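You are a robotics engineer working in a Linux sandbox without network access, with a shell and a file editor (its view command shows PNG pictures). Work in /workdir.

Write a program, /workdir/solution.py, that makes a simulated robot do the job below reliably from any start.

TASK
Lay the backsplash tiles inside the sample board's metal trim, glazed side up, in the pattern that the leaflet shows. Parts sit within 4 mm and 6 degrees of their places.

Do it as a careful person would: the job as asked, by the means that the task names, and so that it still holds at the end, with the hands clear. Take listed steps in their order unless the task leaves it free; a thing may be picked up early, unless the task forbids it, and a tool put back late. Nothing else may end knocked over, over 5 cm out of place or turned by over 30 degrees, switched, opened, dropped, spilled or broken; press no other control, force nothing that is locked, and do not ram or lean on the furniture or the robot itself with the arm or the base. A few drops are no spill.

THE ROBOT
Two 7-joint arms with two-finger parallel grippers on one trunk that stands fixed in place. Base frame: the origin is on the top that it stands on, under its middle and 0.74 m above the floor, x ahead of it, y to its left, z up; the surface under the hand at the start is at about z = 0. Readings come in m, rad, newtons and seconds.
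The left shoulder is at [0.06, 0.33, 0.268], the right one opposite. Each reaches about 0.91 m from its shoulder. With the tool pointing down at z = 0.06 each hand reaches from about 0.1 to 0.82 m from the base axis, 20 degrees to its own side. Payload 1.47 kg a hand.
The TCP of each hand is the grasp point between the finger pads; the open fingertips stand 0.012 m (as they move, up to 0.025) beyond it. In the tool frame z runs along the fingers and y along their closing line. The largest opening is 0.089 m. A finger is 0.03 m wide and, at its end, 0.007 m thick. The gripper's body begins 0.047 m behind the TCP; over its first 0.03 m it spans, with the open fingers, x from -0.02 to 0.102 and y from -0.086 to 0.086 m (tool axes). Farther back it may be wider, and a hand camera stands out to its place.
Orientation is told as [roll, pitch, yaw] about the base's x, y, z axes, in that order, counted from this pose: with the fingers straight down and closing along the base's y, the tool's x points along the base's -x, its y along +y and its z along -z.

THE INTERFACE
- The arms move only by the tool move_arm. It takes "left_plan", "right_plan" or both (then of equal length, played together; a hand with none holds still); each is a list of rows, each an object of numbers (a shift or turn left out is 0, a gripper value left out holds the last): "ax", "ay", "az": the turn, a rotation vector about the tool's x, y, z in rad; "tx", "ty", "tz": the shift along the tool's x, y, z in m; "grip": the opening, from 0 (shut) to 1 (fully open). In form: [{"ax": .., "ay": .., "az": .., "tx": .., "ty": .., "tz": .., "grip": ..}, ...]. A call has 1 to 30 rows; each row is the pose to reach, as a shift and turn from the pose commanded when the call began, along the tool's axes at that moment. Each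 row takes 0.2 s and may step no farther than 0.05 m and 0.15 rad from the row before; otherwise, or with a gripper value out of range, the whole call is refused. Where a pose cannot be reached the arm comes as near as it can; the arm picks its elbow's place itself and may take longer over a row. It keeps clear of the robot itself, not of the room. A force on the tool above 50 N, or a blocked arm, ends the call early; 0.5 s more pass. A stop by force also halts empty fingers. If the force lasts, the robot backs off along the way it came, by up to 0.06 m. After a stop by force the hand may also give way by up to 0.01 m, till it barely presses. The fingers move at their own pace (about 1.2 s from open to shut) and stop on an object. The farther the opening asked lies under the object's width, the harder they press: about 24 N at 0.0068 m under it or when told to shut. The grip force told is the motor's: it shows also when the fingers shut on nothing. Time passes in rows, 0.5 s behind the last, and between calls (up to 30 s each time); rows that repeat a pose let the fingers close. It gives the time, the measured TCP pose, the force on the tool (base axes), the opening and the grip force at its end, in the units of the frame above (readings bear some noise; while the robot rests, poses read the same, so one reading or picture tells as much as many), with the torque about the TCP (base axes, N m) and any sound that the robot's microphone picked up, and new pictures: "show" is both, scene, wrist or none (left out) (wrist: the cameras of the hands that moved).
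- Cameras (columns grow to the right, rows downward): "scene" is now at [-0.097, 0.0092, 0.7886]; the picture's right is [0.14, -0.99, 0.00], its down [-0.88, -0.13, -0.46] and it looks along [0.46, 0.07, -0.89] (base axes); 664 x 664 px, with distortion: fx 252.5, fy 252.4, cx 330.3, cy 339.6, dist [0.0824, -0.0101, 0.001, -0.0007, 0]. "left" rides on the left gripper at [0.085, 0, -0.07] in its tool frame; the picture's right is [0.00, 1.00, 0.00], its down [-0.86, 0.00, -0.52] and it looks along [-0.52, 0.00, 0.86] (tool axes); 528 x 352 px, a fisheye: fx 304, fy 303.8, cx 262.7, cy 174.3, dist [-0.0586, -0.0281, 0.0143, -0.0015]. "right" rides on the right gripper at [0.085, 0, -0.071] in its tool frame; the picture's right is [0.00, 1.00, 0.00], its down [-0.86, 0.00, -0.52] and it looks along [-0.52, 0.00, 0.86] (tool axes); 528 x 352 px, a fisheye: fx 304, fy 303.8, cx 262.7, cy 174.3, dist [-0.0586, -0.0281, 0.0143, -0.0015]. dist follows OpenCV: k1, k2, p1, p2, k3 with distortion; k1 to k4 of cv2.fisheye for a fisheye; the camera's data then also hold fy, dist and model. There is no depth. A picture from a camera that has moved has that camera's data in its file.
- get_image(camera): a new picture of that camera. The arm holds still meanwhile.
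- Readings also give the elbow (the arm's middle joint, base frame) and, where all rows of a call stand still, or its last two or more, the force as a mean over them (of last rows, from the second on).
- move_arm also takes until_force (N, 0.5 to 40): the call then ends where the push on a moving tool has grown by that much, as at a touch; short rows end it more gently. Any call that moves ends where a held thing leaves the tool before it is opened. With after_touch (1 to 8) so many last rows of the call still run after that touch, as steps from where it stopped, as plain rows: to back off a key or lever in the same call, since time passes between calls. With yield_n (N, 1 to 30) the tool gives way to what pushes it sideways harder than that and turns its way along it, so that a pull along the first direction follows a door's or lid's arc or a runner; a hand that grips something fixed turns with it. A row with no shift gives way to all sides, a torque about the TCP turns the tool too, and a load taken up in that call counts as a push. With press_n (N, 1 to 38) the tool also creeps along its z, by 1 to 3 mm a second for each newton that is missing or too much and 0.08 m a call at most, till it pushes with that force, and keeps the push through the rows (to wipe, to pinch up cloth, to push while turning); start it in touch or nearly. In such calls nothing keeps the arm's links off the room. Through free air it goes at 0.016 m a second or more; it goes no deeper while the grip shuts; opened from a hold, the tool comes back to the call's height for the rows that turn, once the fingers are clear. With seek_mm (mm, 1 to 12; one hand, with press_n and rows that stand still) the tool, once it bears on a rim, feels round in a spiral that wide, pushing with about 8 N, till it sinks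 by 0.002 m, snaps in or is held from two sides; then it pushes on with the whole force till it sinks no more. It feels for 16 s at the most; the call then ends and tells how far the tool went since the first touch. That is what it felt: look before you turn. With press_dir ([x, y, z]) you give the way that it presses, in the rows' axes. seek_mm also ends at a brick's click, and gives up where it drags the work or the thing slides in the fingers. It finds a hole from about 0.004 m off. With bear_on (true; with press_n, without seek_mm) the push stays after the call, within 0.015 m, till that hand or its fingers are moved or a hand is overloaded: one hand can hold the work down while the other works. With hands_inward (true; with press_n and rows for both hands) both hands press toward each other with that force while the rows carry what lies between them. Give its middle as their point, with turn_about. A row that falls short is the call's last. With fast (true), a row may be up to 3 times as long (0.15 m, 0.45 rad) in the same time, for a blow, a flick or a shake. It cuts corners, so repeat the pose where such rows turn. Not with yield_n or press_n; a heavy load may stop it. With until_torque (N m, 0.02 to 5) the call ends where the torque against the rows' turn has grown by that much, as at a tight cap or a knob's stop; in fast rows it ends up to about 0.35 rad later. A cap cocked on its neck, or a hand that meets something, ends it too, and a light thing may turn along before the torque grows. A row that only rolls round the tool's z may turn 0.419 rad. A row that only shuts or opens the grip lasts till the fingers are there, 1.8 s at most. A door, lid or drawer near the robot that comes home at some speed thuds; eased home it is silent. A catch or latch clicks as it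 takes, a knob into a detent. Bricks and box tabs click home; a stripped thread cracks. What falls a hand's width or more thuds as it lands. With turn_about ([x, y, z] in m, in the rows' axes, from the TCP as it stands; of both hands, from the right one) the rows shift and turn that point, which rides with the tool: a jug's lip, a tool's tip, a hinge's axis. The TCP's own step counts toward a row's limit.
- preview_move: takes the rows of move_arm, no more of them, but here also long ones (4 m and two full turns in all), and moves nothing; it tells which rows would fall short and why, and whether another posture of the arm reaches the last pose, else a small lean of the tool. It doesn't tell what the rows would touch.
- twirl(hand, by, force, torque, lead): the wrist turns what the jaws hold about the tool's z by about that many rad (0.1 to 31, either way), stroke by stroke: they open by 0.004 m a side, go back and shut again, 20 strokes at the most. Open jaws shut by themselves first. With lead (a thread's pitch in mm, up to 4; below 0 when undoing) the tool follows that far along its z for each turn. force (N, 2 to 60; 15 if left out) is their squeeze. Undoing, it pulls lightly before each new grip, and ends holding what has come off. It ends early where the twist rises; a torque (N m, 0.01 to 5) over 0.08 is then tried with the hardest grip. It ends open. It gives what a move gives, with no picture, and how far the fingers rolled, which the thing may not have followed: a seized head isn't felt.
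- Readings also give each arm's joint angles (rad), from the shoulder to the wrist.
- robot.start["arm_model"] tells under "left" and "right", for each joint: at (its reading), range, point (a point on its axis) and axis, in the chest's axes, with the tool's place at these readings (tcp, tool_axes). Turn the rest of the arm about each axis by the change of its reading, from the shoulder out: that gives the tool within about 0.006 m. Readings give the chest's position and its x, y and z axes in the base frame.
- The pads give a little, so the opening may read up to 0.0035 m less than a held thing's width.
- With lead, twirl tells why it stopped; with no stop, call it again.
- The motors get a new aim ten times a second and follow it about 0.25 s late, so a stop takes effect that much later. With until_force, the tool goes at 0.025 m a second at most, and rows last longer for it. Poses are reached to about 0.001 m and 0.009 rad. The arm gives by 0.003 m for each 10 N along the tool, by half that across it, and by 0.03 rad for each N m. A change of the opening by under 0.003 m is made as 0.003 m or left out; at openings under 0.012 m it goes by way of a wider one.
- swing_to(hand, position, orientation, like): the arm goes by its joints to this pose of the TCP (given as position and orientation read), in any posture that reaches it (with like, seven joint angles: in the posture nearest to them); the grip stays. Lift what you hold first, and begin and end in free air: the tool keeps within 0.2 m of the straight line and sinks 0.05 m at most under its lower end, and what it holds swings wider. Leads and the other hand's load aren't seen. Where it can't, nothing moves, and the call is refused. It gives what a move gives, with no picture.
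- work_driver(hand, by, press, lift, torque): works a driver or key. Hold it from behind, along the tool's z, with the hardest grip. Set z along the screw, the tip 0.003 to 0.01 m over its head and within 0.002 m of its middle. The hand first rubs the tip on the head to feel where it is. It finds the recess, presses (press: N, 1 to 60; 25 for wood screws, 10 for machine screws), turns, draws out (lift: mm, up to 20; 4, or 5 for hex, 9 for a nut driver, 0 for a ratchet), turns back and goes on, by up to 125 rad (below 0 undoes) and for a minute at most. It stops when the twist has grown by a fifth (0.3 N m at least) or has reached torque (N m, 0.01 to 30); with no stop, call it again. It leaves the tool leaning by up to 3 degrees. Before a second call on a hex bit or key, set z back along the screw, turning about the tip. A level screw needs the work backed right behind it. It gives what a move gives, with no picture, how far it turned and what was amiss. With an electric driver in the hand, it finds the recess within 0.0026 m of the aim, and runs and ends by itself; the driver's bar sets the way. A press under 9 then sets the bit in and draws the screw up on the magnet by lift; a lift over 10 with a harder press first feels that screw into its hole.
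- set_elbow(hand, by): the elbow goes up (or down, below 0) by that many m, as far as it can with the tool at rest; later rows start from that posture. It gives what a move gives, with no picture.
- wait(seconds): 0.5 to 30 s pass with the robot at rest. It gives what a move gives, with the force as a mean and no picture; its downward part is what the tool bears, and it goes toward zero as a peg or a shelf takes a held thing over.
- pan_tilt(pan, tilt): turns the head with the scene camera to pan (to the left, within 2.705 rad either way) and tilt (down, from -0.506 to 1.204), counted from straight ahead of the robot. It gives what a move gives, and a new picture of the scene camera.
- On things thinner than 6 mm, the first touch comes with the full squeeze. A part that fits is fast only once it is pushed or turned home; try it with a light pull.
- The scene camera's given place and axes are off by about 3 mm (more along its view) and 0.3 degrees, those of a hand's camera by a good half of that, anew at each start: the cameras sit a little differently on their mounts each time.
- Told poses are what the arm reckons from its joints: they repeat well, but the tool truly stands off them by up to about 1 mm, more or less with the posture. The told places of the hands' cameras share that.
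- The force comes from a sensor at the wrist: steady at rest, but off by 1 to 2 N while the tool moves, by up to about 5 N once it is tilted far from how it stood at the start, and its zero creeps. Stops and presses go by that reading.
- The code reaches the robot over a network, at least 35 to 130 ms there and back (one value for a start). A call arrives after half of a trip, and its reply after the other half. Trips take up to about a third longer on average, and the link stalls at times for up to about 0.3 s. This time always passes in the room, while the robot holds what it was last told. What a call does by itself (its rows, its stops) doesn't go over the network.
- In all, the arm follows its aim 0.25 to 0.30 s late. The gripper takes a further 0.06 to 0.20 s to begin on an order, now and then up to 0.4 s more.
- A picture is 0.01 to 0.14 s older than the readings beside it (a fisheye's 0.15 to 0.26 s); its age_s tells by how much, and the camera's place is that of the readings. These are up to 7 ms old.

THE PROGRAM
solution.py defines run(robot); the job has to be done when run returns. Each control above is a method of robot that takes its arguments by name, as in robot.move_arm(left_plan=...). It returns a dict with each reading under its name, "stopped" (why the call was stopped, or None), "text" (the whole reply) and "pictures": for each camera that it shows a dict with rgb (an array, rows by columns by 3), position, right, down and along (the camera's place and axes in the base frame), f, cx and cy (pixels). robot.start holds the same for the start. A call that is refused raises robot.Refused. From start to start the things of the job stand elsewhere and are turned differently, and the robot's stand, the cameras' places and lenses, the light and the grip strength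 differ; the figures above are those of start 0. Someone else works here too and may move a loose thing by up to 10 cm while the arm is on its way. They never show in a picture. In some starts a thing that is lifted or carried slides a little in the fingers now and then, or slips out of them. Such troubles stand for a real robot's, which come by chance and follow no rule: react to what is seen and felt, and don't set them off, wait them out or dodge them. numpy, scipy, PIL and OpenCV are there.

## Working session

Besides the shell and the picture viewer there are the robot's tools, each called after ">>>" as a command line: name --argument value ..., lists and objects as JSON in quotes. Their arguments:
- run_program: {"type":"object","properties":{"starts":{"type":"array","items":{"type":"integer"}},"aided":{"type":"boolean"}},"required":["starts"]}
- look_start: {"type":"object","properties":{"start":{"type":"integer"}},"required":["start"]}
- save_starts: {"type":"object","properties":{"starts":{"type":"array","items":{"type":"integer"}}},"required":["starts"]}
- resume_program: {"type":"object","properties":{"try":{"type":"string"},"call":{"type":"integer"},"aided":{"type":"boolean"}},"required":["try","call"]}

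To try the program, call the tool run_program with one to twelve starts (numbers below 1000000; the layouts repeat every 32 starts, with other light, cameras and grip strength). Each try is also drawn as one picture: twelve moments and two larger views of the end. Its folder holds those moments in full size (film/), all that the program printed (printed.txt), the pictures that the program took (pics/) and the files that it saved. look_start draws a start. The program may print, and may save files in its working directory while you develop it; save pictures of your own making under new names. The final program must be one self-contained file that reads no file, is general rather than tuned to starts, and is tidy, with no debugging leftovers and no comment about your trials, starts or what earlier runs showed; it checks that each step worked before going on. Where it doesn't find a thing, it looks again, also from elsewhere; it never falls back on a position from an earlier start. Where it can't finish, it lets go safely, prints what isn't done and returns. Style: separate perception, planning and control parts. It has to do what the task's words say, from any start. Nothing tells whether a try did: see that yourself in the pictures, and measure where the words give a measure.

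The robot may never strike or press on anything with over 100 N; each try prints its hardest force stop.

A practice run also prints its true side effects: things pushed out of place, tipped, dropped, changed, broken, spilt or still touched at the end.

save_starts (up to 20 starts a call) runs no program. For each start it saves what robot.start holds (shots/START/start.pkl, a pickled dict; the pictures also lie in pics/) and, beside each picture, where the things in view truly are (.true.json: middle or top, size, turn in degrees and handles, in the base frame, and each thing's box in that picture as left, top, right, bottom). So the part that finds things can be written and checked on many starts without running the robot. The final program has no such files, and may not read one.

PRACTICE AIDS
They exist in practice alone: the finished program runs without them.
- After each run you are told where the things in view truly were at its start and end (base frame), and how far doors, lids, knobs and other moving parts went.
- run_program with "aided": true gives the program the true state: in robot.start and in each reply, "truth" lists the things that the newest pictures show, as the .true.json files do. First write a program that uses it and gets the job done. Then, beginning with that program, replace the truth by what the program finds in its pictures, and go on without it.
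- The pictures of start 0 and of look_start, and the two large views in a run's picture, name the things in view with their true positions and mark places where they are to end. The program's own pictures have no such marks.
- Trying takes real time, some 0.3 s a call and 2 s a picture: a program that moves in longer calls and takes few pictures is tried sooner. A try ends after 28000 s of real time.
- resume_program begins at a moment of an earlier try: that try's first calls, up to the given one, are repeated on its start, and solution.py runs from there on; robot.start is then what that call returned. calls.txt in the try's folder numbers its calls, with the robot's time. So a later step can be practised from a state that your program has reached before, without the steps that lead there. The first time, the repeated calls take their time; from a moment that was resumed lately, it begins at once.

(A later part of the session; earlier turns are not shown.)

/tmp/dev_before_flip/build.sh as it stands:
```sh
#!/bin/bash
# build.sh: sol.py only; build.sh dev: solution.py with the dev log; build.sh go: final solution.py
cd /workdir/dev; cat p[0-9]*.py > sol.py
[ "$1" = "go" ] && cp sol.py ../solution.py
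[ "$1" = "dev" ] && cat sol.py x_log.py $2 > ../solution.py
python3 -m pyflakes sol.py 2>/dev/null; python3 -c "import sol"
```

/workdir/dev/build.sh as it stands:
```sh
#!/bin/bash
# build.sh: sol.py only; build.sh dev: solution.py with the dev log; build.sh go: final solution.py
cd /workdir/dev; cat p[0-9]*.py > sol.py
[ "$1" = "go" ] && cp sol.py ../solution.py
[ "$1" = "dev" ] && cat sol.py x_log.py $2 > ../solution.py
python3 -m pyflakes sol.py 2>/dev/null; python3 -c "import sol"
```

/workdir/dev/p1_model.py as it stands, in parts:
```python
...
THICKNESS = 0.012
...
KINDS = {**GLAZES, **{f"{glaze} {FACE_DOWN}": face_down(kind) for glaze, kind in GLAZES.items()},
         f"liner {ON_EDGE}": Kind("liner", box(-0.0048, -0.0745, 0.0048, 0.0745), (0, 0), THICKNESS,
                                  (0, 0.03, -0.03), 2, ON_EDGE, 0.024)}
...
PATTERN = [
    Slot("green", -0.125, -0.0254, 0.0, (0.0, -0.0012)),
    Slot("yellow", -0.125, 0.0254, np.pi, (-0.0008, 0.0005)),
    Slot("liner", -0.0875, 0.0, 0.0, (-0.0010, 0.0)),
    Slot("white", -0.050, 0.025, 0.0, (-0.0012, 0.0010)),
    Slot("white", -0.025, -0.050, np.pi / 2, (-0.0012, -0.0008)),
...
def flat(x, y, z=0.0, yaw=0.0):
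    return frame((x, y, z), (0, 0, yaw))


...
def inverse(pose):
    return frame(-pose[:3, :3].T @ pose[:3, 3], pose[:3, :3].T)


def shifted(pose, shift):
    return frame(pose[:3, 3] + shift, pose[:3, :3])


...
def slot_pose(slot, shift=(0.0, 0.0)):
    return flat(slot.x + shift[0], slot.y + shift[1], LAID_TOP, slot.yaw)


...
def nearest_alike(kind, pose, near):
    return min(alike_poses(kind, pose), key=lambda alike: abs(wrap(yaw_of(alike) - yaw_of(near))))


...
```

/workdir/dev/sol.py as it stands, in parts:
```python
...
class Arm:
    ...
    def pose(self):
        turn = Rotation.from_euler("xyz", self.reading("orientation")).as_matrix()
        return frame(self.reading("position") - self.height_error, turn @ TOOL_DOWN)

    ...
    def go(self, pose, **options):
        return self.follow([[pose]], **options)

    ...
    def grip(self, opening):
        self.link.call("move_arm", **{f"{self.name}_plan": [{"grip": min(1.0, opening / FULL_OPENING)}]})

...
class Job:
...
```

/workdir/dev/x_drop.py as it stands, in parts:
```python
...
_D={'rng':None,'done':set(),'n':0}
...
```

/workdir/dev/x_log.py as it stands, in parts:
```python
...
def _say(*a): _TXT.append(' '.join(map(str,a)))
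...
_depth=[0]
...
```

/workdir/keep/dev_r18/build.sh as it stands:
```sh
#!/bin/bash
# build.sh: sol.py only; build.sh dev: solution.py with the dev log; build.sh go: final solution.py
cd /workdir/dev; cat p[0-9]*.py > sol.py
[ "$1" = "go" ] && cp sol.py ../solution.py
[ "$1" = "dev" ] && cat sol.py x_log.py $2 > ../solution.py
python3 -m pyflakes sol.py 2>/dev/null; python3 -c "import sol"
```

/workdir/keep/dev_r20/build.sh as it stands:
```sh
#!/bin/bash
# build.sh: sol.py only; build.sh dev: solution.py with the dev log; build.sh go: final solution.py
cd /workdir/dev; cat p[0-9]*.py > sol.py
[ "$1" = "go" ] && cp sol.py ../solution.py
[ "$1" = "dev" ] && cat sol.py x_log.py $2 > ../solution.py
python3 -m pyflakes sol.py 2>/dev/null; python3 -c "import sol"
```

```bash
cd /workdir; cat dev/p3b_steps.py
```

```text
# ----------------------------------------------------------------------------
# Planning: grasps, drags and the way into a slot
# ----------------------------------------------------------------------------

# The joints between laid tiles leave no room for a finger, so a tile is held by the top of its
# sides only, and let go when it is in its slot with the fingertips just over its neighbours.
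GRIP_DEPTH = 0.0045
DEEP_GRIP = 0.008
FINGER_CLEARANCE = 0.0013
FINGER_WIDTH = 0.030
FINGER_THICKNESS = 0.007
FINGER_TAPER = 0.25
HOVER_GAP = 0.015

# A tile is turned over by passing it between the hands, which face each other with level fingers.
MEETING_HEIGHT = 0.15
MEETING_DISTANCE = 0.15
TO_LEVEL = frame(turn=(0, np.pi / 2, 0))
TO_OTHER_FACE = frame((0, 0, -THICKNESS), (0, np.pi, 0))

# "hold" is the tool's pose in the tile's frame. A step without a slot leaves its tile on the table.
Grasp = namedtuple("Grasp", "hold opening cost")
Carry = namedtuple("Carry", "side tile grasp target slot")
Drag = namedtuple("Drag", "side tile touch end shift slot")
Toppling = namedtuple("Toppling", "side tile touch end")
Turnover = namedtuple("Turnover", "side tile grasp")


def finger_room(tool, opening, width, solids):
    """How far the open fingers keep from what they go down beside."""
    tips = apply(tool, [(x * FINGER_WIDTH / 2, y * width / 2, tip_reach(width)) for y in (-1, 1) for x in (-1, 1)])
    room = 0.02
    for sign, lowest in zip((-1, 1), tips[:, 2].reshape(2, 2).min(axis=1)):
        for solid in solids:
            if solid.top > lowest - 0.001:
                thickness = FINGER_THICKNESS + FINGER_TAPER * (solid.top - lowest)
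                near, far = sorted(sign * np.array([width / 2, opening / 2 + thickness]))
                section = at_height(box(-FINGER_WIDTH / 2, near, FINGER_WIDTH / 2, far), tip_reach(width))
                room = min(room, gap_between(apply(tool, section)[::-1, :2], solid.outline))
    return room


def grasps(scene, tile, without, least_room):
    """The ways to grip a tile across its width where it lies."""
    kind = KINDS[tile.kind]
    solids = [solid for solid in scene.solids(without) if gap_between(tile.outline, solid.outline) < 0.05]
    height = tip_reach(kind.width) - (GRIP_DEPTH if kind.lie == FACE_UP else DEEP_GRIP)
    found = []
    for quarter, heading, along in product(range(1 + (kind.symmetry == 4)), (np.pi / 2, -np.pi / 2), kind.grips):
        hold = flat(0, 0, 0, quarter * np.pi / 2) @ hand_pose((0, along, height), heading)
        clear = hand_room(scene, tile.pose @ hold)
        for play in (0.014, 0.008) if clear > 0.004 else ():
            room = finger_room(tile.pose @ hold, kind.width + play, kind.width, solids)
            if room > least_room:
                cost = (15 * abs(along - kind.grips[0]) + 40 * (0.014 - play) + 60 * max(0, 0.007 - room)
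                        + 25 * max(0, 0.02 - clear) + sum(np.allclose(hold, old) for old in tile.holds))
                found.append(Grasp(hold, kind.width + play, cost))
                break
    return found


def strain(chain, scene, tool, margin=0.0):
    """A cost for working near the limits of an arm's reach, or None beyond them."""
    if not chain.reaches(tool, margin) or elbow_room(chain, scene, raised(tool, 0.13)) < margin:
        return None
    radius, clear = chain.polar(tool[:3, 3])[0], hand_room(scene, tool)
    if clear < 0.004 + margin / 2:
        return None
    return (4 * max(0, radius - 0.58) + 15 * max(0, 0.225 - radius) + 25 * max(0, 0.02 - clear)
            + 25 * max(0, 0.23 - chain.from_other_arm(tool[:3, 3])) + 0.6 * max(0, abs(chain.spin(tool)) - 2.2))


def takings(scene, chains, tile, without, margin=0.0):
    """The ways for an arm to take a tile, even if that lies off by the margin: cost, side and grasp."""
    least_room = 0.002 + 0.4 * margin + 0.002 * tile.blocks
    return [(grasp.cost + cost, side, grasp) for grasp in grasps(scene, tile, without, least_room)
            for side, chain in chains.items()
            if (cost := strain(chain, scene, tile.pose @ grasp.hold, margin)) is not None]


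def carries(scene, chains, tile, ways, place, slot, at_work=None):
    """The carries to a place that begin with one of these ways to take a tile, each with its cost."""
    found = []
    for taking, side, grasp in ways:
        chain, start = chains[side], tile.pose @ grasp.hold
        for target in alike_poses(tile.kind, place):
            goal = shifted(target @ grasp.hold, (0, 0, GRIP_DEPTH))
            putting = strain(chain, scene, goal)
            if putting is not None:
                effort = distance(start, goal) + 0.08 * abs(chain.spin(goal) - chain.spin(start))
                cost = taking + putting + effort + 0.15 * (side != at_work)
                found.append((cost, Carry(side, tile, grasp, target, slot)))
    return found


def least_cost(options):
    return min((option[0] for option in options), default=np.inf)


def cheapest(options, count):
    return [step for _, step in sorted(options, key=lambda option: option[0])[:count]]


def on_table(scene, outline):
    return outside_by(scene.table, outline).max() < -0.025 and 0.0 < outline[:, 0].min() < outline[:, 0].max() < 0.66


def free_places(scene, tile, near):
    """Poses on the bare table with room around the tile, the nearest first."""
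    kind, solids = KINDS[tile.kind], scene.solids(tile)
    points = area_points(scene.table, 0.03)
    poses = []
    for yaw in yaw_of(tile.pose) + np.arange(0, 2 * np.pi / kind.symmetry, np.pi / 4):
        outline = footprint(flat(0, 0, 0, yaw), kind.outline)
        room = np.min([gap_between(outline, solid.outline, points) for solid in solids], axis=0)
        poses += [flat(*point, kind.height, yaw) for point in points[room > 0.028] if on_table(scene, outline + point)]
    return sorted(poses, key=lambda pose: distance(pose, near))


def relays(scene, chains, tile, slot=None):
    """Carries to a free place where the tile can be tipped over, or laid with another grip or by the other arm."""
    slot = [other.kind for other in PATTERN].index(tile.glaze) if slot is None else slot
    place = scene.board @ slot_pose(PATTERN[slot])
    ways = takings(scene, chains, tile, tile)
    options = []
    for spot in free_places(scene, tile, blend(flat(*tile.pose[:2, 3]), place, 0.5))[:1500] if ways else ():
        there = carries(scene, chains, tile, ways, spot, None)
        if there and (distance(spot, tile.pose) > 0.02 or abs(wrap(yaw_of(spot) - yaw_of(tile.pose))) > 0.3):
            moved = Tile(tile.kind, spot)
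            onward = (topplings(scene, chains, moved, tile) if tile.lie == ON_EDGE
                      else carries(scene, chains, moved, takings(scene, chains, moved, tile, 0.01), place, slot))
            if onward:
                options.append((least_cost(there) + least_cost(onward), cheapest(there, 1)[0]))
        if len(options) >= 25 and least_cost(options) < 0.5 + 0.02 * len(options):
            break
    return cheapest(options, 6)


def touch_pose(point, heading, bearing, lean):
    """The shut fingertips on a point, the hand leaning toward the bearing."""
    tool = hand_pose((0, 0, 0), heading, lean * np.array([-np.sin(bearing), np.cos(bearing), 0]))
    corner = np.sign(np.round(-tool[2, :2], 2)) * (FINGER_WIDTH / 2, FINGER_THICKNESS)
    return shifted(tool, point - apply(tool, (*corner, tip_reach(0.0))))


def touches(scene, chains, tile, shift, slot=None):
    """Drags of a tile by this shift with the shut fingertips on its face, each with its cost."""
    kind = KINDS[tile.kind]
    points = apply(tile.pose, at_height(area_points(inset(kind.outline, min(0.006, kind.width / 3)), 0.003), 0.0))
    offsets = points - apply(tile.pose, (*kind.middle, 0))
    ahead = np.append(shift, 0) / (np.linalg.norm(shift) + 0.005)
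    swerve = np.linalg.norm(offsets, axis=1) + 2 * np.abs(np.cross(offsets, ahead)[:, 2]) - 0.8 * offsets @ ahead
    solids, options = scene.supports(tile), []
    for side, chain in chains.items():
        radii = np.linalg.norm(points[:, :2] - chain.base, axis=1)
        crowding = np.maximum(0, OTHER_ARM_RADIUS + 0.01 - chain.from_other_arm(points))
        marks = [swerve + 50 * (np.maximum(0, least - radii) + crowding) for least in (0.122, 0.132, 0.145)]
        for best in set(np.argmin(marks, axis=1)):
            start, end = points[best], points[best] + (*shift, 0)
            far, lean = max(radii[best], chain.polar(end)[0]), chain.lean_needed(start)
            last_lean = max(chain.lean_needed(end), min(lean, 0.1))
            if far > FARTHEST or crowding[best] > 0.01 or last_lean > 5 * lean + 1e-9:
                continue
            for aside, spin in product((0.0, 0.5, -0.5) if lean else (0.0,), (1.57, -1.57, 0.0)):
                bearing = chain.polar(start)[1] + aside
                touch, last = (touch_pose(point, bearing + spin, bearing, angle / np.cos(aside))
                               for point, angle in ((start, lean), (end, last_lean)))
                way = [blend(touch, last, share) for share in (0.0, 0.33, 0.67, 1.0)]
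                clear = min(min(hand_room(scene, tool), headroom(solids, tool)) for tool in way)
                spare = min(elbow_room(chain, scene, shifted(tool, (0, 0, 0.05))) for tool in (touch, last))
                if clear > 0.004 and spare > 0 and abs(chain.spin(last)) < WRIST_RANGE:
                    awkward = (spin == 0) != (radii[best] < 0.142)
                    cost = swerve[best] + 0.1 * far + 0.04 * awkward + 0.02 * abs(aside) + 2 * max(0, 0.02 - clear)
                    options.append((cost, Drag(side, tile, touch, last, shift, slot)))
    return options


def free_shifts(scene, tile):
    """Shifts by which a tile can be slid, each with a cost for its length and for what it grazes, the best first."""
    bottom = tile.corners[:, 2].min()
    shifts = np.array([length * np.array([np.cos(angle), np.sin(angle)])
                       for length in np.arange(0.02, 0.29, 0.015) for angle in np.arange(32) * np.pi / 16])
    costs = np.linalg.norm(shifts, axis=1)
    for wall in scene.solids(tile):
        if wall.top > bottom + 0.003:
            now = gap_between(tile.outline, wall.outline)
            gaps = gap_between(tile.outline, wall.outline, np.linspace(0.1 * shifts, shifts, 10)).min(axis=0)
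            bump = 0.1 if wall.top < PLATE_TOP - 0.003 else np.inf
            costs += 6 * np.maximum(0, min(now, 0.015) - gaps) + np.where(gaps < min(now, 0.004) - 0.001, bump, 0)
    return [(costs[i], shifts[i]) for i in np.argsort(costs)
            if costs[i] < np.inf and on_table(scene, tile.outline + shifts[i])]


def topplings(scene, chains, tile, without):
    """Pushes that tip a tile from its edge onto a face, at best onto its back, each with its cost."""
    solids, options = scene.solids(without), []
    for sign, heading, (side, chain) in product((1, -1), (np.pi / 2, -np.pi / 2), chains.items()):
        fallen = footprint(tile.pose @ flat(sign * 0.018, 0), GLAZES[tile.glaze].outline)
        room = min((gap_between(fallen, solid.outline) for solid in solids if solid.top > tile.top - 0.02), default=1.0)
        start, end = (apply(tile.pose, (sign * x, 0, z)) for x, z in ((-0.022, -0.008), (0.008, -0.002)))
        swept = footprint(tile.pose @ flat(sign * -0.007, 0), box(-0.025, -0.018, 0.025, 0.018))
        free = all(solid.top < start[2] - 0.002 or gap_between(swept, solid.outline) > 0 for solid in solids)
        tools = [hand_pose(tip + (0, 0, tip_reach(0.0)), yaw_of(tile.pose) + heading) for tip in (start, end)]
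        strains = [strain(chain, scene, tool) for tool in tools]
        if room > 0.003 and free and None not in strains:
            options.append((sum(strains) + 3 * (sign < 0), Toppling(side, tile, *tools)))
    return options


def offer_pose(scene, chain, held):
    """Where a hand holds a tile out to the other one: between the arms, fingers level and the camera on top."""
    poses = [hand_pose((x, 0.02 * chain.side, MEETING_HEIGHT - held[0, 3]), -chain.side * np.pi / 2) @ TO_LEVEL
             for x in (0.36, 0.32, 0.28)]
    return max(poses, key=lambda pose: min(0.07, hand_room(scene, pose)))


def upright(tool):
    """The pose with the fingers down, for a hand that is pitched toward its camera."""
    x, y, _ = tool[:3, 1]
    return hand_pose(tool[:3, 3], np.arctan2(y, x) + np.pi / 2)


def counter_grip(kind, held):
    """The grip on a held tile from its other face, beside the fingers that hold it, in their tool's frame."""
    x, _, z = apply(held, (0, np.mean(KINDS[kind].grips), -THICKNESS))
    return frame((2 * x, 0, z + tip_reach(KINDS[kind].width) - DEEP_GRIP), (np.pi, 0, 0))


def drags_to_free(scene, chains, tile):
    """Drags that bring a tile to where it can be taken, or else a bit away from the arms' feet."""
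    options, halfway = [], []
    for cost, shift in free_shifts(scene, tile):
        moved = Tile(tile.kind, resting_pose(tile.kind, shifted(tile.pose, (*shift, 0)), scene.supports(tile)))
        taking = least_cost(topplings(scene, chains, moved, tile) if tile.lie == ON_EDGE
                            else takings(scene, chains, moved, tile, 0.015))
        gain = scene.from_feet(moved) - scene.from_feet(tile)
        if taking < np.inf:
            options += [(cost + 0.15 * taking + extra, drag) for extra, drag in
                        sorted(touches(scene, chains, tile, shift), key=lambda option: option[0])[:4]]
        elif gain > 0.03 and len(halfway) < 20:
            halfway += [(cost - 2 * gain + extra, drag) for extra, drag in touches(scene, chains, tile, shift)]
        if len(options) >= 40:
            break
    return cheapest(options, 20) + cheapest(halfway, 10)


def clearances(scene, slot, shifts):
    """How surely a slot's tile passes the trim, and the laid tiles, at each of these shifts from its place."""
    outline = Tile(PATTERN[slot].kind, slot_pose(PATTERN[slot])).outline
    return [np.prod([expit(gap_between(outline, other, shifts) / 0.0002)
                     for other in others if gap_between(outline, other) < 0.01], axis=0)
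            for others in (TRIM_BARS, scene.laid_outlines(slot))]


def entry_pose(scene, slot, blocked):
    """The pose on the board at which a slot's tile is most likely to go in.

    "blocked" lists the poses at which it came to a stop before. The height of each tells whether it
    met the trim or a tile, and so to which side the measurements may be off.
    """
    place = slot_pose(PATTERN[slot])
    errors = area_points(box(-0.003, -0.003, 0.003, 0.003), 0.0004)
    belief = (1 + (errors ** 2).sum(axis=1) / 0.0015 ** 2) ** -3
    for pose in blocked:
        trim, tiles = clearances(scene, slot, (pose - place)[:2, 3] + errors)
        on_trim = pose[2, 3] - THICKNESS < (TRIM_TOP + LAID_TOP) / 2
        belief *= 0.8 * (tiles * (1 - trim) if on_trim else 1 - tiles) + 0.2 * (1 - trim * tiles) + 1e-4
    shifts = area_points(box(-0.004, -0.004, 0.004, 0.004), 0.0003)
    trim, tiles = clearances(scene, slot, shifts[:, None] + errors)
    chances = (trim * tiles) @ belief / belief.sum()
    return slot_pose(PATTERN[slot], shifts[np.argmax(chances - np.linalg.norm(shifts - PATTERN[slot].snug, axis=1))])


def seat_pose(slot):
    return slot_pose(PATTERN[slot], PATTERN[slot].snug)


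def misplacement(slot, pose):
    """How far a pose on the board is from a slot's place, and by how much it is turned."""
    place = slot_pose(PATTERN[slot])
    return distance(pose, place), abs(wrap(yaw_of(nearest_alike(PATTERN[slot].kind, pose, place)) - yaw_of(place)))


def is_in_place(slot, pose):
    shift, turn = misplacement(slot, pose)
    return shift < 0.0034 and turn < np.radians(4.5)


def rightings(scene, chains, tile):
    """Steps toward bringing a tile's glazed side up."""
    if tile.lie == ON_EDGE:
        yield from cheapest(topplings(scene, chains, tile, tile), 6)
        yield from relays(scene, chains, tile)
    else:
        yield from cheapest([(cost, Turnover(side, tile, grasp))
                             for cost, side, grasp in takings(scene, chains, tile, tile)], 6)
    yield from drags_to_free(scene, chains, tile)


def next_steps(scene, chains, slot, at_work):
    """Steps that bring a slot nearer to being filled, the preferred ones first. Dropped tiles come first."""
    glaze = PATTERN[slot].kind
    place = scene.board @ slot_pose(PATTERN[slot])
    tiles = [tile for tile in scene.loose if tile.glaze == glaze]
    tiles = [tile for tile in tiles if tile.lie != FACE_UP or tile.top > THICKNESS + 0.004] or tiles
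    for tile in sorted(scene.loose, key=lambda tile: -tile.top):
        in_slot = tile not in tiles and gap_between(tile.outline, Tile(glaze, place).outline) < 0
        in_the_way = in_slot or tile not in tiles and any(map(tile.lies_on, tiles))
        if tile.lie != FACE_UP and (in_the_way or tile in tiles):
            yield from rightings(scene, chains, tile)
            return
        if in_the_way:
            yield from relays(scene, chains, tile)
            yield from drags_to_free(scene, chains, tile)
            return
    slides = []
    for tile in tiles:
        shift, turn = misplacement(slot, inverse(scene.board) @ tile.pose)
        if shift < 0.03 and turn < 0.12:
            to_seat = (scene.board @ seat_pose(slot) - tile.pose)[:2, 3]
            slides += cheapest(touches(scene, chains, tile, to_seat, slot), 9)
    if slides and slides[0].tile.drags < 2:
        yield from slides
    yield from cheapest([option for tile in tiles for option in
                         carries(scene, chains, tile, takings(scene, chains, tile, tile), place, slot, at_work)], 10)
    for tile in tiles:
        yield from relays(scene, chains, tile, slot)
    yield from slides
    for tile in sorted(tiles, key=lambda tile: (tile.drags, -scene.from_feet(tile))):
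        yield from drags_to_free(scene, chains, tile)


def carry_height(scene, tile, hold):
    """The TCP's height at which a held tile passes over all that lies on the table."""
    highest = max(solid.top for solid in scene.supports(tile))
    return max(highest, LAID_TOP) + HOVER_GAP + KINDS[tile.kind].height + hold[2, 3]


def look_pose(grip):
    """Where the hand stops over a grip, with its fingertips clear of the board, to look."""
    return raised(grip, max(grip[2, 3] + 0.03, LAID_TOP + 0.036))


def whole_path(chain, scene, start, step):
    """All that the hand goes through for a step, or None if there is no free way."""
    if isinstance(step, (Drag, Toppling)):
        there = route(chain, scene, start, step.touch)
        return there and there + [[step.end]]
    grip = step.tile.pose @ step.grasp.hold
    there = route(chain, scene, start, grip)
    held = inverse(step.grasp.hold)
    if isinstance(step, Turnover):
        goal = upright(offer_pose(scene, chain, held))
    else:
        goal = shifted(step.target @ step.grasp.hold, (0, 0, GRIP_DEPTH))
    onward = route(chain, scene, grip, goal, carry_height(scene, step.tile, step.grasp.hold),
                   loaded_hand(step.tile.kind, held))
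    return there and onward and there + onward


def lowest_fingertip(tool, opening):
    corners = box(-FINGER_WIDTH / 2, -opening / 2 - FINGER_THICKNESS, FINGER_WIDTH / 2, opening / 2 + FINGER_THICKNESS)
    return float(apply(tool, at_height(corners, tip_reach(opening)))[:, 2].min())


def release_pose(target, held, width):
    """The tool's pose that has the held tile over its target and the fingertips just over the target's face."""
    tool = target @ inverse(held)
    return shifted(tool, (0, 0, max(0.0, target[2, 3] + FINGER_CLEARANCE - lowest_fingertip(tool, width))))
```

```bash
cd /workdir; cat dev/p1_model.py dev/p4a_arm.py
```

```text
"""Lays the backsplash tiles into the sample board, in the leaflet's pattern and order.

Parts: the job's geometry, perception (pictures to poses), planning (poses to
grasps and paths) and control (moving the arms and checking each step).
Lengths are in m, angles in rad, poses are 4 x 4 matrices in the base frame.
"""
from collections import namedtuple
from contextlib import suppress
from dataclasses import dataclass, field, replace
from itertools import product

import cv2
import numpy as np
from scipy.ndimage import gaussian_filter1d, map_coordinates
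from scipy.optimize import linprog
from scipy.spatial.transform import Rotation
from scipy.special import expit

# ----------------------------------------------------------------------------
# Geometry of the job and of the robot
# ----------------------------------------------------------------------------


def box(x0, y0, x1, y1):
    return np.array([[x0, y0], [x1, y0], [x1, y1], [x0, y1]])


# A kind is a tile in one way of lying. Its frame is on the upper face, with y along its length.
THICKNESS = 0.012
GLAZE_DEPTH = 0.009
EASED_BY = (0.0003, 0.0008)
FACE_UP, FACE_DOWN, ON_EDGE = "face up", "face down", "on edge"
Kind = namedtuple("Kind", "glaze outline middle width grips symmetry lie height", defaults=(FACE_UP, THICKNESS))
ANGLED = np.array([[-0.0245, -0.0491], [0.0245, -0.0491], [0.0245, 0.0491], [-0.0245, 0.0001]])
GLAZES = {kind.glaze: kind for kind in (
    Kind("green", ANGLED, (0.0027, -0.0109), 0.049, (-0.016, -0.026, -0.007, -0.001), 1),
    Kind("yellow", ANGLED, (0.0027, -0.0109), 0.049, (-0.016, -0.026, -0.007, -0.001), 1),
    Kind("liner", box(-0.012, -0.0745, 0.012, 0.0745), (0, 0), 0.024, (0, 0.015, -0.015, 0.03, -0.03), 2),
    Kind("white", box(-0.0245, -0.0495, 0.0245, 0.0495), (0, 0), 0.049, (0, 0.012, -0.012, 0.024, -0.024), 2),
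    Kind("flower", box(-0.0245, -0.0245, 0.0245, 0.0245), (0, 0), 0.049, (0,), 4))}


def face_down(kind):
    """The same tile turned over, with two grips that lie side by side where its sides are parallel."""
    parallel = np.sort(kind.outline[:, 1])[1:3].mean()
    return kind._replace(outline=kind.outline[::-1] * (-1, 1), middle=(-kind.middle[0], kind.middle[1]),
                         grips=(parallel + 0.018, parallel - 0.018), lie=FACE_DOWN)


KINDS = {**GLAZES, **{f"{glaze} {FACE_DOWN}": face_down(kind) for glaze, kind in GLAZES.items()},
         f"liner {ON_EDGE}": Kind("liner", box(-0.0048, -0.0745, 0.0048, 0.0745), (0, 0), THICKNESS,
                                  (0, 0.03, -0.03), 2, ON_EDGE, 0.024)}

# The board's frame lies on the table under the middle of the trim, the label toward -y.
PLATE = box(-0.1743, -0.1104, 0.1743, 0.0984)
TRIM_INSIDE = box(-0.151, -0.0762, 0.151, 0.0762)
TRIM_OUTSIDE = box(-0.154, -0.0794, 0.154, 0.0794)
TRIM_BARS = [box(-0.154, -0.0794, 0.154, -0.0762), box(-0.154, 0.0762, 0.154, 0.0794),
             box(-0.154, -0.0794, -0.151, 0.0794), box(0.151, -0.0794, 0.154, 0.0794)]
LABEL = box(-0.0798, -0.1047, 0.0798, -0.0867)
PLATE_TOP = 0.020
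TRIM_SHOULDER = 0.0277
TRIM_TOP = 0.029
LAID_TOP = PLATE_TOP + THICKNESS

# The leaflet's steps in their order. "snug" is a small shift that saves play for later tiles.
Slot = namedtuple("Slot", "kind x y yaw snug")
PATTERN = [
    Slot("green", -0.125, -0.0254, 0.0, (0.0, -0.0012)),
    Slot("yellow", -0.125, 0.0254, np.pi, (-0.0008, 0.0005)),
    Slot("liner", -0.0875, 0.0, 0.0, (-0.0010, 0.0)),
    Slot("white", -0.050, 0.025, 0.0, (-0.0012, 0.0010)),
    Slot("white", -0.025, -0.050, np.pi / 2, (-0.0012, -0.0008)),
    Slot("flower", 0.0, 0.0, 0.0, (-0.0012, -0.0008)),
    Slot("white", 0.025, 0.050, np.pi / 2, (-0.0014, 0.0010)),
    Slot("white", 0.050, -0.025, 0.0, (-0.0014, 0.0)),
    Slot("liner", 0.0875, 0.0, 0.0, (-0.0017, 0.0)),
    Slot("yellow", 0.125, -0.0254, 0.0, (0.0007, -0.0012)),
    Slot("green", 0.125, 0.0254, np.pi, (0.0, 0.0)),
]

# The leaflet's frame lies in the middle of its foot: x to the reader's right, y away from them.
LEAFLET_WIDTH = 0.42
LEAFLET_LENGTH = 0.303
LEAFLET_LEAN = np.radians(30)
LEAFLET_PLAN_AT = (0.139, 0.048)
LEAFLET_PLAN_SCALE = 0.315
LEAFLET_DEPTH = 0.195

# Where things are looked for, and the robot's own parts that stand on the table.
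SEARCHED = box(-0.06, -0.8, 0.78, 0.8)
TRUNK_RADIUS = 0.022
TRUNK_FOOT_RADIUS = 0.06
ARM_FOOT_RADIUS = 0.066

# A wall runs along the table's left side, this far from its edge.
WALL_GAP = 0.17

# How far the fingertips stand beyond the TCP, by opening.
TIP_OPENINGS = [0.0, 0.024, 0.036, 0.049, 0.055, 0.062, 0.076, 0.089]
TIP_REACHES = [0.0244, 0.0252, 0.0245, 0.0231, 0.0220, 0.0207, 0.0169, 0.0122]
FULL_OPENING = 0.089
HAND_CAMERA = np.array([0.085, 0.0, -0.07])
TOOL_DOWN = np.diag([-1.0, 1.0, -1.0])


def tip_reach(opening):
    return float(np.interp(opening, TIP_OPENINGS, TIP_REACHES))


def frame(position=(0, 0, 0), turn=(0, 0, 0)):
    """The pose with this position and this rotation (a rotation vector or a matrix)."""
    pose = np.eye(4)
    pose[:3, :3] = turn if np.ndim(turn) == 2 else Rotation.from_rotvec(turn).as_matrix()
    pose[:3, 3] = position
    return pose


def flat(x, y, z=0.0, yaw=0.0):
    return frame((x, y, z), (0, 0, yaw))


def hand_pose(position, heading, lean=(0.0, 0.0, 0.0)):
    """Fingers down and the hand's camera toward the heading, then leant by a rotation vector."""
    return frame(position, lean) @ flat(0, 0, 0, heading + np.pi) @ frame(turn=TOOL_DOWN)


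def heading_and_lean(tool):
    axis = np.cross([0, 0, -1.0], tool[:3, 2])
    lean = axis / np.sinc(tilt_of(tool) / np.pi)
    return yaw_of(frame(turn=-lean) @ tool), lean


def turn_between(a, b):
    return Rotation.from_matrix(a[:3, :3].T @ b[:3, :3]).as_rotvec()


def blend(a, b, share):
    return shifted(a @ frame(turn=share * turn_between(a, b)), share * (b[:3, 3] - a[:3, 3]))


def inverse(pose):
    return frame(-pose[:3, :3].T @ pose[:3, 3], pose[:3, :3].T)


def shifted(pose, shift):
    return frame(pose[:3, 3] + shift, pose[:3, :3])


def apply(pose, points):
    return np.asarray(points) @ pose[:3, :3].T + pose[:3, 3]


def at_height(outline, z):
    return np.column_stack([outline, np.full(len(outline), z)])


def footprint(pose, outline):
    return apply(pose, at_height(outline, 0.0))[:, :2]


def yaw_of(pose):
    return float(np.arctan2(pose[1, 0], pose[0, 0]))


def tilt_of(pose):
    return float(np.arccos(min(1.0, abs(pose[2, 2]))))


def wrap(angle, period=2 * np.pi):
    return (angle + period / 2) % period - period / 2


def distance(a, b):
    return float(np.linalg.norm(a[:2, 3] - b[:2, 3]))


def sides(outline):
    """Start, end and outward normal of each side of a counter-clockwise outline."""
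    ends = np.roll(outline, -1, axis=0)
    along = ends - outline
    along /= np.linalg.norm(along, axis=1, keepdims=True)
    return outline, ends, np.column_stack([along[:, 1], -along[:, 0]])


def outside_by(outline, points):
    """How far points lie outside a convex outline (below 0: inside)."""
    starts, _, normals = sides(outline)
    return (points[..., :2] @ normals.T - (starts * normals).sum(axis=1)).max(axis=-1)


def gap_between(a, b, shifts=np.zeros(2)):
    """Width of the best separating strip between convex outlines (below 0: they overlap), a being shifted."""
    def one_way(p, q, moved):
        starts, _, normals = sides(p)
        return ((q @ normals.T).min(axis=0) - (starts * normals).sum(axis=1) + moved @ normals.T).max(axis=-1)
    return np.maximum(one_way(a, b, -shifts), one_way(b, a, shifts))


def inset(outline, by):
    starts, _, normals = sides(outline)
    levels = (starts * normals).sum(axis=1) - by
    return np.array([np.linalg.solve(normals[[i - 1, i]], levels[[i - 1, i]]) for i in range(len(outline))])


def disc(centre, radius):
    angles = np.arange(12) * np.pi / 6
    return np.asarray(centre) + radius * np.column_stack([np.cos(angles), np.sin(angles)])


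def rim_points(outline, step):
    return np.vstack([np.linspace(a, b, int(np.linalg.norm(b - a) / step) + 1, endpoint=False)
                      for a, b, _ in zip(*sides(outline))])


def area_points(outline, step):
    low, high = outline.min(axis=0), outline.max(axis=0)
    low = low + (high - low) % step / 2
    grid = np.mgrid[low[0]:high[0]:step, low[1]:high[1]:step].reshape(2, -1).T
    return grid[outside_by(outline, grid) < 1e-9]


def slot_pose(slot, shift=(0.0, 0.0)):
    return flat(slot.x + shift[0], slot.y + shift[1], LAID_TOP, slot.yaw)


def alike_poses(kind, pose):
    """The poses in which a tile of this kind covers the same place."""
    symmetry = KINDS[kind].symmetry
    return [pose @ flat(0, 0, 0, 2 * np.pi * turn / symmetry) for turn in range(symmetry)]


def nearest_alike(kind, pose, near):
    return min(alike_poses(kind, pose), key=lambda alike: abs(wrap(yaw_of(alike) - yaw_of(near))))


@dataclass(eq=False)
class Tile:
    """A tile, with the holds and the number of drags that were tried on it, and how often a finger was blocked."""
    kind: str
    pose: np.ndarray
    quality: float = 1.0
    holds: list = field(default_factory=list)
    drags: int = 0
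    blocks: int = 0

    @property
    def glaze(self):
        return KINDS[self.kind].glaze

    @property
    def lie(self):
        return KINDS[self.kind].lie

    @property
    def outline(self):
        return footprint(self.pose, KINDS[self.kind].outline)

    @property
    def corners(self):
        kind = KINDS[self.kind]
        return apply(self.pose, np.vstack([at_height(kind.outline, 0.0), at_height(kind.outline, -kind.height)]))

    @property
    def top(self):
        return float(self.corners[:, 2].max())

    def lies_on(self, other):
        return gap_between(self.outline, other.outline) < -0.002 and self.top > other.top + 0.005


Solid = namedtuple("Solid", "outline top")


@dataclass
class Scene:
    """What is known to stand on the table.

    "laid" holds the laid tiles' poses on the board, by slot. "refuted" lists tiles that weren't
    there on a closer look.
    """
    board: np.ndarray
    leaflet: np.ndarray
    table: np.ndarray
    feet: list
    loose: list = field(default_factory=list)
    laid: dict = field(default_factory=dict)
    refuted: list = field(default_factory=list)

    @property
    def wall(self):
        return self.table[:, 1].max() + WALL_GAP

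    @property
    def open_slots(self):
        return [slot for slot in range(len(PATTERN)) if slot not in self.laid]

    def from_feet(self, tile):
        """How far a tile lies from the nearer arm's foot."""
        return min(np.linalg.norm(tile.pose[:2, 3] - self.feet, axis=1))

    def laid_tiles(self):
        return [Tile(PATTERN[index].kind, self.board @ pose) for index, pose in self.laid.items()]

    def laid_outlines(self, without=None):
        """The laid tiles' outlines in the board's frame."""
        return [Tile(PATTERN[index].kind, pose).outline for index, pose in self.laid.items() if index != without]

    def supports(self, without=None):
        """What a tile can lie on, apart from the table."""
        return ([Solid(footprint(self.board, PLATE), PLATE_TOP)]
                + [Solid(footprint(self.board, bar), TRIM_TOP) for bar in TRIM_BARS]
                + [Solid(tile.outline, tile.top) for tile in self.laid_tiles() + self.loose if tile is not without])

    def uprights(self):
        stand = footprint(self.leaflet, box(-LEAFLET_WIDTH / 2, 0, LEAFLET_WIDTH / 2, LEAFLET_DEPTH))
        outlines = [stand, disc((0, 0), TRUNK_FOOT_RADIUS), *(disc(foot, ARM_FOOT_RADIUS) for foot in self.feet)]
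        return [Solid(outline, LAID_TOP) for outline in outlines]

    def solids(self, without=None):
        return self.supports(without) + self.uprights()


# ----------------------------------------------------------------------------
# Control: one arm
# ----------------------------------------------------------------------------


class Link:
    """The connection to the robot, with the newest readings."""

    def __init__(self, robot):
        self.robot = robot
        self.readings = dict(robot.start)

    def call(self, name, **arguments):
        reply = getattr(self.robot, name)(**arguments)
        if "left_position" in reply or "right_position" in reply:
            self.readings.update(reply)
        return reply

    def picture(self, camera):
        return self.call("get_image", camera=camera)["pictures"][camera]


class Arm:
    ROW_KEYS = ("tx", "ty", "tz", "ax", "ay", "az")
    ROW_TURN = 0.135

    def __init__(self, link, name):
        self.link, self.name = link, name
        self.chain = Chain(link.readings["arm_model"][name], link.readings["chest position"])
        self.mount = np.eye(4)
        self.height_error = np.zeros(3)

    def reading(self, what):
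        return self.link.readings[f"{self.name}_{what}"]

    @property
    def pose(self):
        turn = Rotation.from_euler("xyz", self.reading("orientation")).as_matrix()
        return frame(self.reading("position") - self.height_error, turn @ TOOL_DOWN)

    @property
    def opening(self):
        return self.reading("grip_width")

    @property
    def bones(self):
        return self.chain.bones(self.reading("joint angles"))

    @property
    def is_twisted(self):
        """Whether the shoulder is turning over, so that the elbow can't be raised any more."""
        return abs(self.reading("joint angles")[2]) > 1.3

    @property
    def touches_laid_face(self):
        """Whether the shut fingertips stand as high as the face of a tile that lies flat on the board."""
        return -0.005 < lowest_fingertip(self.pose, 0.0) - LAID_TOP < 0.002

    def picture(self):
        picture = self.link.picture(self.name)
        return dict(picture, position=picture["position"] - self.height_error)

    def _rows(self, start, poses, opening):
        rows, last = [], np.zeros(3)
        for pose in poses:
            turn = turn_between(start, pose)
            axis = turn / (np.linalg.norm(turn) + 1e-12)
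            last = turn + axis * 2 * np.pi * np.round((last - turn) @ axis / (2 * np.pi))
            rows.append(dict(zip(self.ROW_KEYS, map(float, [*apply(inverse(start), pose[:3, 3]), *last]))))
        return rows if opening is None else [dict(row, grip=min(1.0, opening / FULL_OPENING)) for row in rows]

    def _send(self, poses, opening=None, **options):
        return self.link.call("move_arm", **{f"{self.name}_plan": self._rows(self.pose, poses, opening)}, **options)

    def can_follow(self, legs, opening):
        start = hand_pose(self.pose[:3, 3], heading_and_lean(self.pose)[0]) if tilt_of(self.pose) < 0.03 else self.pose
        rows = self._rows(start, divide(start, legs, 0.2, 1.0), opening)
        try:
            reply = self.link.call("preview_move", **{f"{self.name}_plan": rows})
        except self.link.robot.Refused:
            return False
        return "every row is in reach" in reply["text"]

    def _rows_till_astray(self, poses, wall):
        """After how many of these poses the arm has to be straightened, if its drifting elbow could reach the wall."""
        if self.chain.base[1] + self.chain.upper_arm < wall - ELBOW_CLEARANCE + 0.02:
            return len(poses)
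        path = [self.pose, *poses]
        for count, angles in enumerate(self.chain.postures(self.reading("joint angles"), path)):
            swivel, twist = abs(self.chain.swivel(angles)), abs(angles[2])
            near_wall = self.chain.bones(angles)[4, 1] > wall - ELBOW_CLEARANCE
            crossing = np.abs(path[count + 1] - path[count])[:2].max() > 0.002
            if count and crossing and (swivel * twist > 0.1 or twist > 0.7 or near_wall and swivel > 0.1):
                return count
        return len(poses)

    def follow(self, legs, step=0.04, opening=None, wall=np.inf, **options):
        """Moves along the legs of a path, with a short rest after each. Tells why it stopped, or None."""
        poses = divide(self.pose, legs, step, self.ROW_TURN, rest="until_force" not in options)
        while poses:
            poses = divide(self.pose, [poses[:1]], 0.049, 0.149) + poses[1:]
            count = self._rows_till_astray(poses[:30], wall)
            batch, poses = poses[:count], poses[count:]
            stopped = self._send(batch, opening, **options)["stopped"]
            if stopped:
                return stopped
            if np.linalg.norm(self.pose[:3, 3] - batch[-1][:3, 3]) > 0.012:
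                return "fell short"
            if poses and count < 30:
                self.straighten()
        return None

    def go(self, pose, **options):
        return self.follow([[pose]], **options)

    def settle(self, pose, tolerance=0.0004, tries=5):
        """Works off the joints' play with small corrections, unless something holds against them."""
        force = np.array(self.reading("wrist_force"))
        for _ in range(tries):
            error = inverse(self.pose) @ pose
            turn = np.abs(turn_between(self.pose, pose)) * [0.03, 0.04, 0.07]
            pushing = np.linalg.norm(self.reading("wrist_force") - force) > 3.5
            if pushing or max(np.abs(error[:3, 3]).max(), turn.max()) < tolerance:
                break
            self._send(divide(self.pose, [[pose]], 0.005, 0.05))

    def rub(self, goal):
        """Moves to a pose with the fingertips pressed down, in stages that each change the lean only a little."""
        for stage in divide(self.pose, [[goal]], 0.1, 0.07):
            start = self.pose
            end = shifted(stage, (0, 0, start[2, 3] - stage[2, 3]))
            poses = [start, *divide(start, [[end]], 0.006, 0.03, rest=True)]
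            if self._send(poses, press_n=6, press_dir=(-start[2, :3]).tolist())["stopped"]:
                break

    def feel_round(self):
        """Rubs in a small spiral until what the fingertips press on sinks."""
        self.link.call("move_arm", **{f"{self.name}_plan": [{}] * 3}, press_n=6, seek_mm=4)

    def raise_elbow(self):
        if abs(self.chain.swivel(self.reading("joint angles"))) > 0.3:
            self.link.call("set_elbow", hand=self.name, by=0.4)

    def straighten(self):
        """Swings back into the plain posture on the spot, unless the arm is far from that or tightly folded."""
        angles = self.reading("joint angles")
        nearly_plain = abs(angles[2] * self.chain.swivel(angles)) < 0.2 and not self.is_twisted
        if nearly_plain and abs(angles[3]) < 2.7 and tilt_of(self.pose) < 0.05:
            with suppress(self.link.robot.Refused):
                self.swing(self.pose)
        self.raise_elbow()

    def grip(self, opening):
        self.link.call("move_arm", **{f"{self.name}_plan": [{"grip": min(1.0, opening / FULL_OPENING)}]})

    def swing(self, pose):
        """Goes to a pose by the joints, in the plain elbow-up posture."""
        orientation = Rotation.from_matrix(pose[:3, :3] @ TOOL_DOWN).as_euler("xyz")
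        self.link.call("swing_to", hand=self.name, position=(pose[:3, 3] + self.height_error).tolist(),
                       orientation=orientation.tolist(), like=self.chain.plain_posture(pose))
```

```bash
cd /workdir; cat > dev/x_drop2.py <<'EOF'


# ---- development only: lets tiles go on purpose just over their slot, to exercise the recovery
_D['ins']=None
_mh=Job.measure_hold
def _mh2(self,arm,tile,held,slot):
    import inspect
    if _D['ins'] is None:
        _D['rng2']=np.random.default_rng(int(abs(self.scene.board[1,3])*1e7)+11)
        _D['ins']=set(_D['rng2'].choice(11,3,replace=False).tolist())
    rng=_D['rng2']
    r=_mh(self,arm,tile,held,slot)
    if r is not None and slot in _D['ins'] and inspect.stack()[1].function=='insert':
        _D['ins'].discard(slot)
        off=rng.normal(0,0.005,2)
        place=nearest_alike(tile.kind,self.scene.board@slot_pose(PATTERN[slot],off)@flat(0,0,0,rng.normal(0,0.04)),arm.pose@r)
        tool=shifted(place@inverse(r),(0,0,THICKNESS+rng.uniform(0.002,0.008)))
        arm.go(tool,step=0.005,until_force=3)
        _say(' '*_depth[0]+'DROP at slot',slot,tile.kind,(off*1000).round(1))
        arm.grip(KINDS[tile.kind].width+0.008)
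        arm.go(shifted(arm.pose,(0,0,0.012)))
        arm.grip(0.0)
        return None
    return r
Job.measure_hold=_mh2
EOF
sed -i 's/rng'"'"'\].choice(11,5,/rng'"'"'].choice(11,3,/' dev/x_drop.py; grep -n choice dev/x_drop.py
dev/build.sh dev "x_drop.py x_drop2.py"; python3 -c "import solution"
```

```text
9:        _D['when']=set(_D['rng'].choice(11,3,replace=False).tolist())
18:        elif u<0.6 and len(self.scene.loose)>1: p=rng.choice([t for t in self.scene.loose if t is not tile]).pose[:3,3]+rng.normal(0,0.025,3)
```

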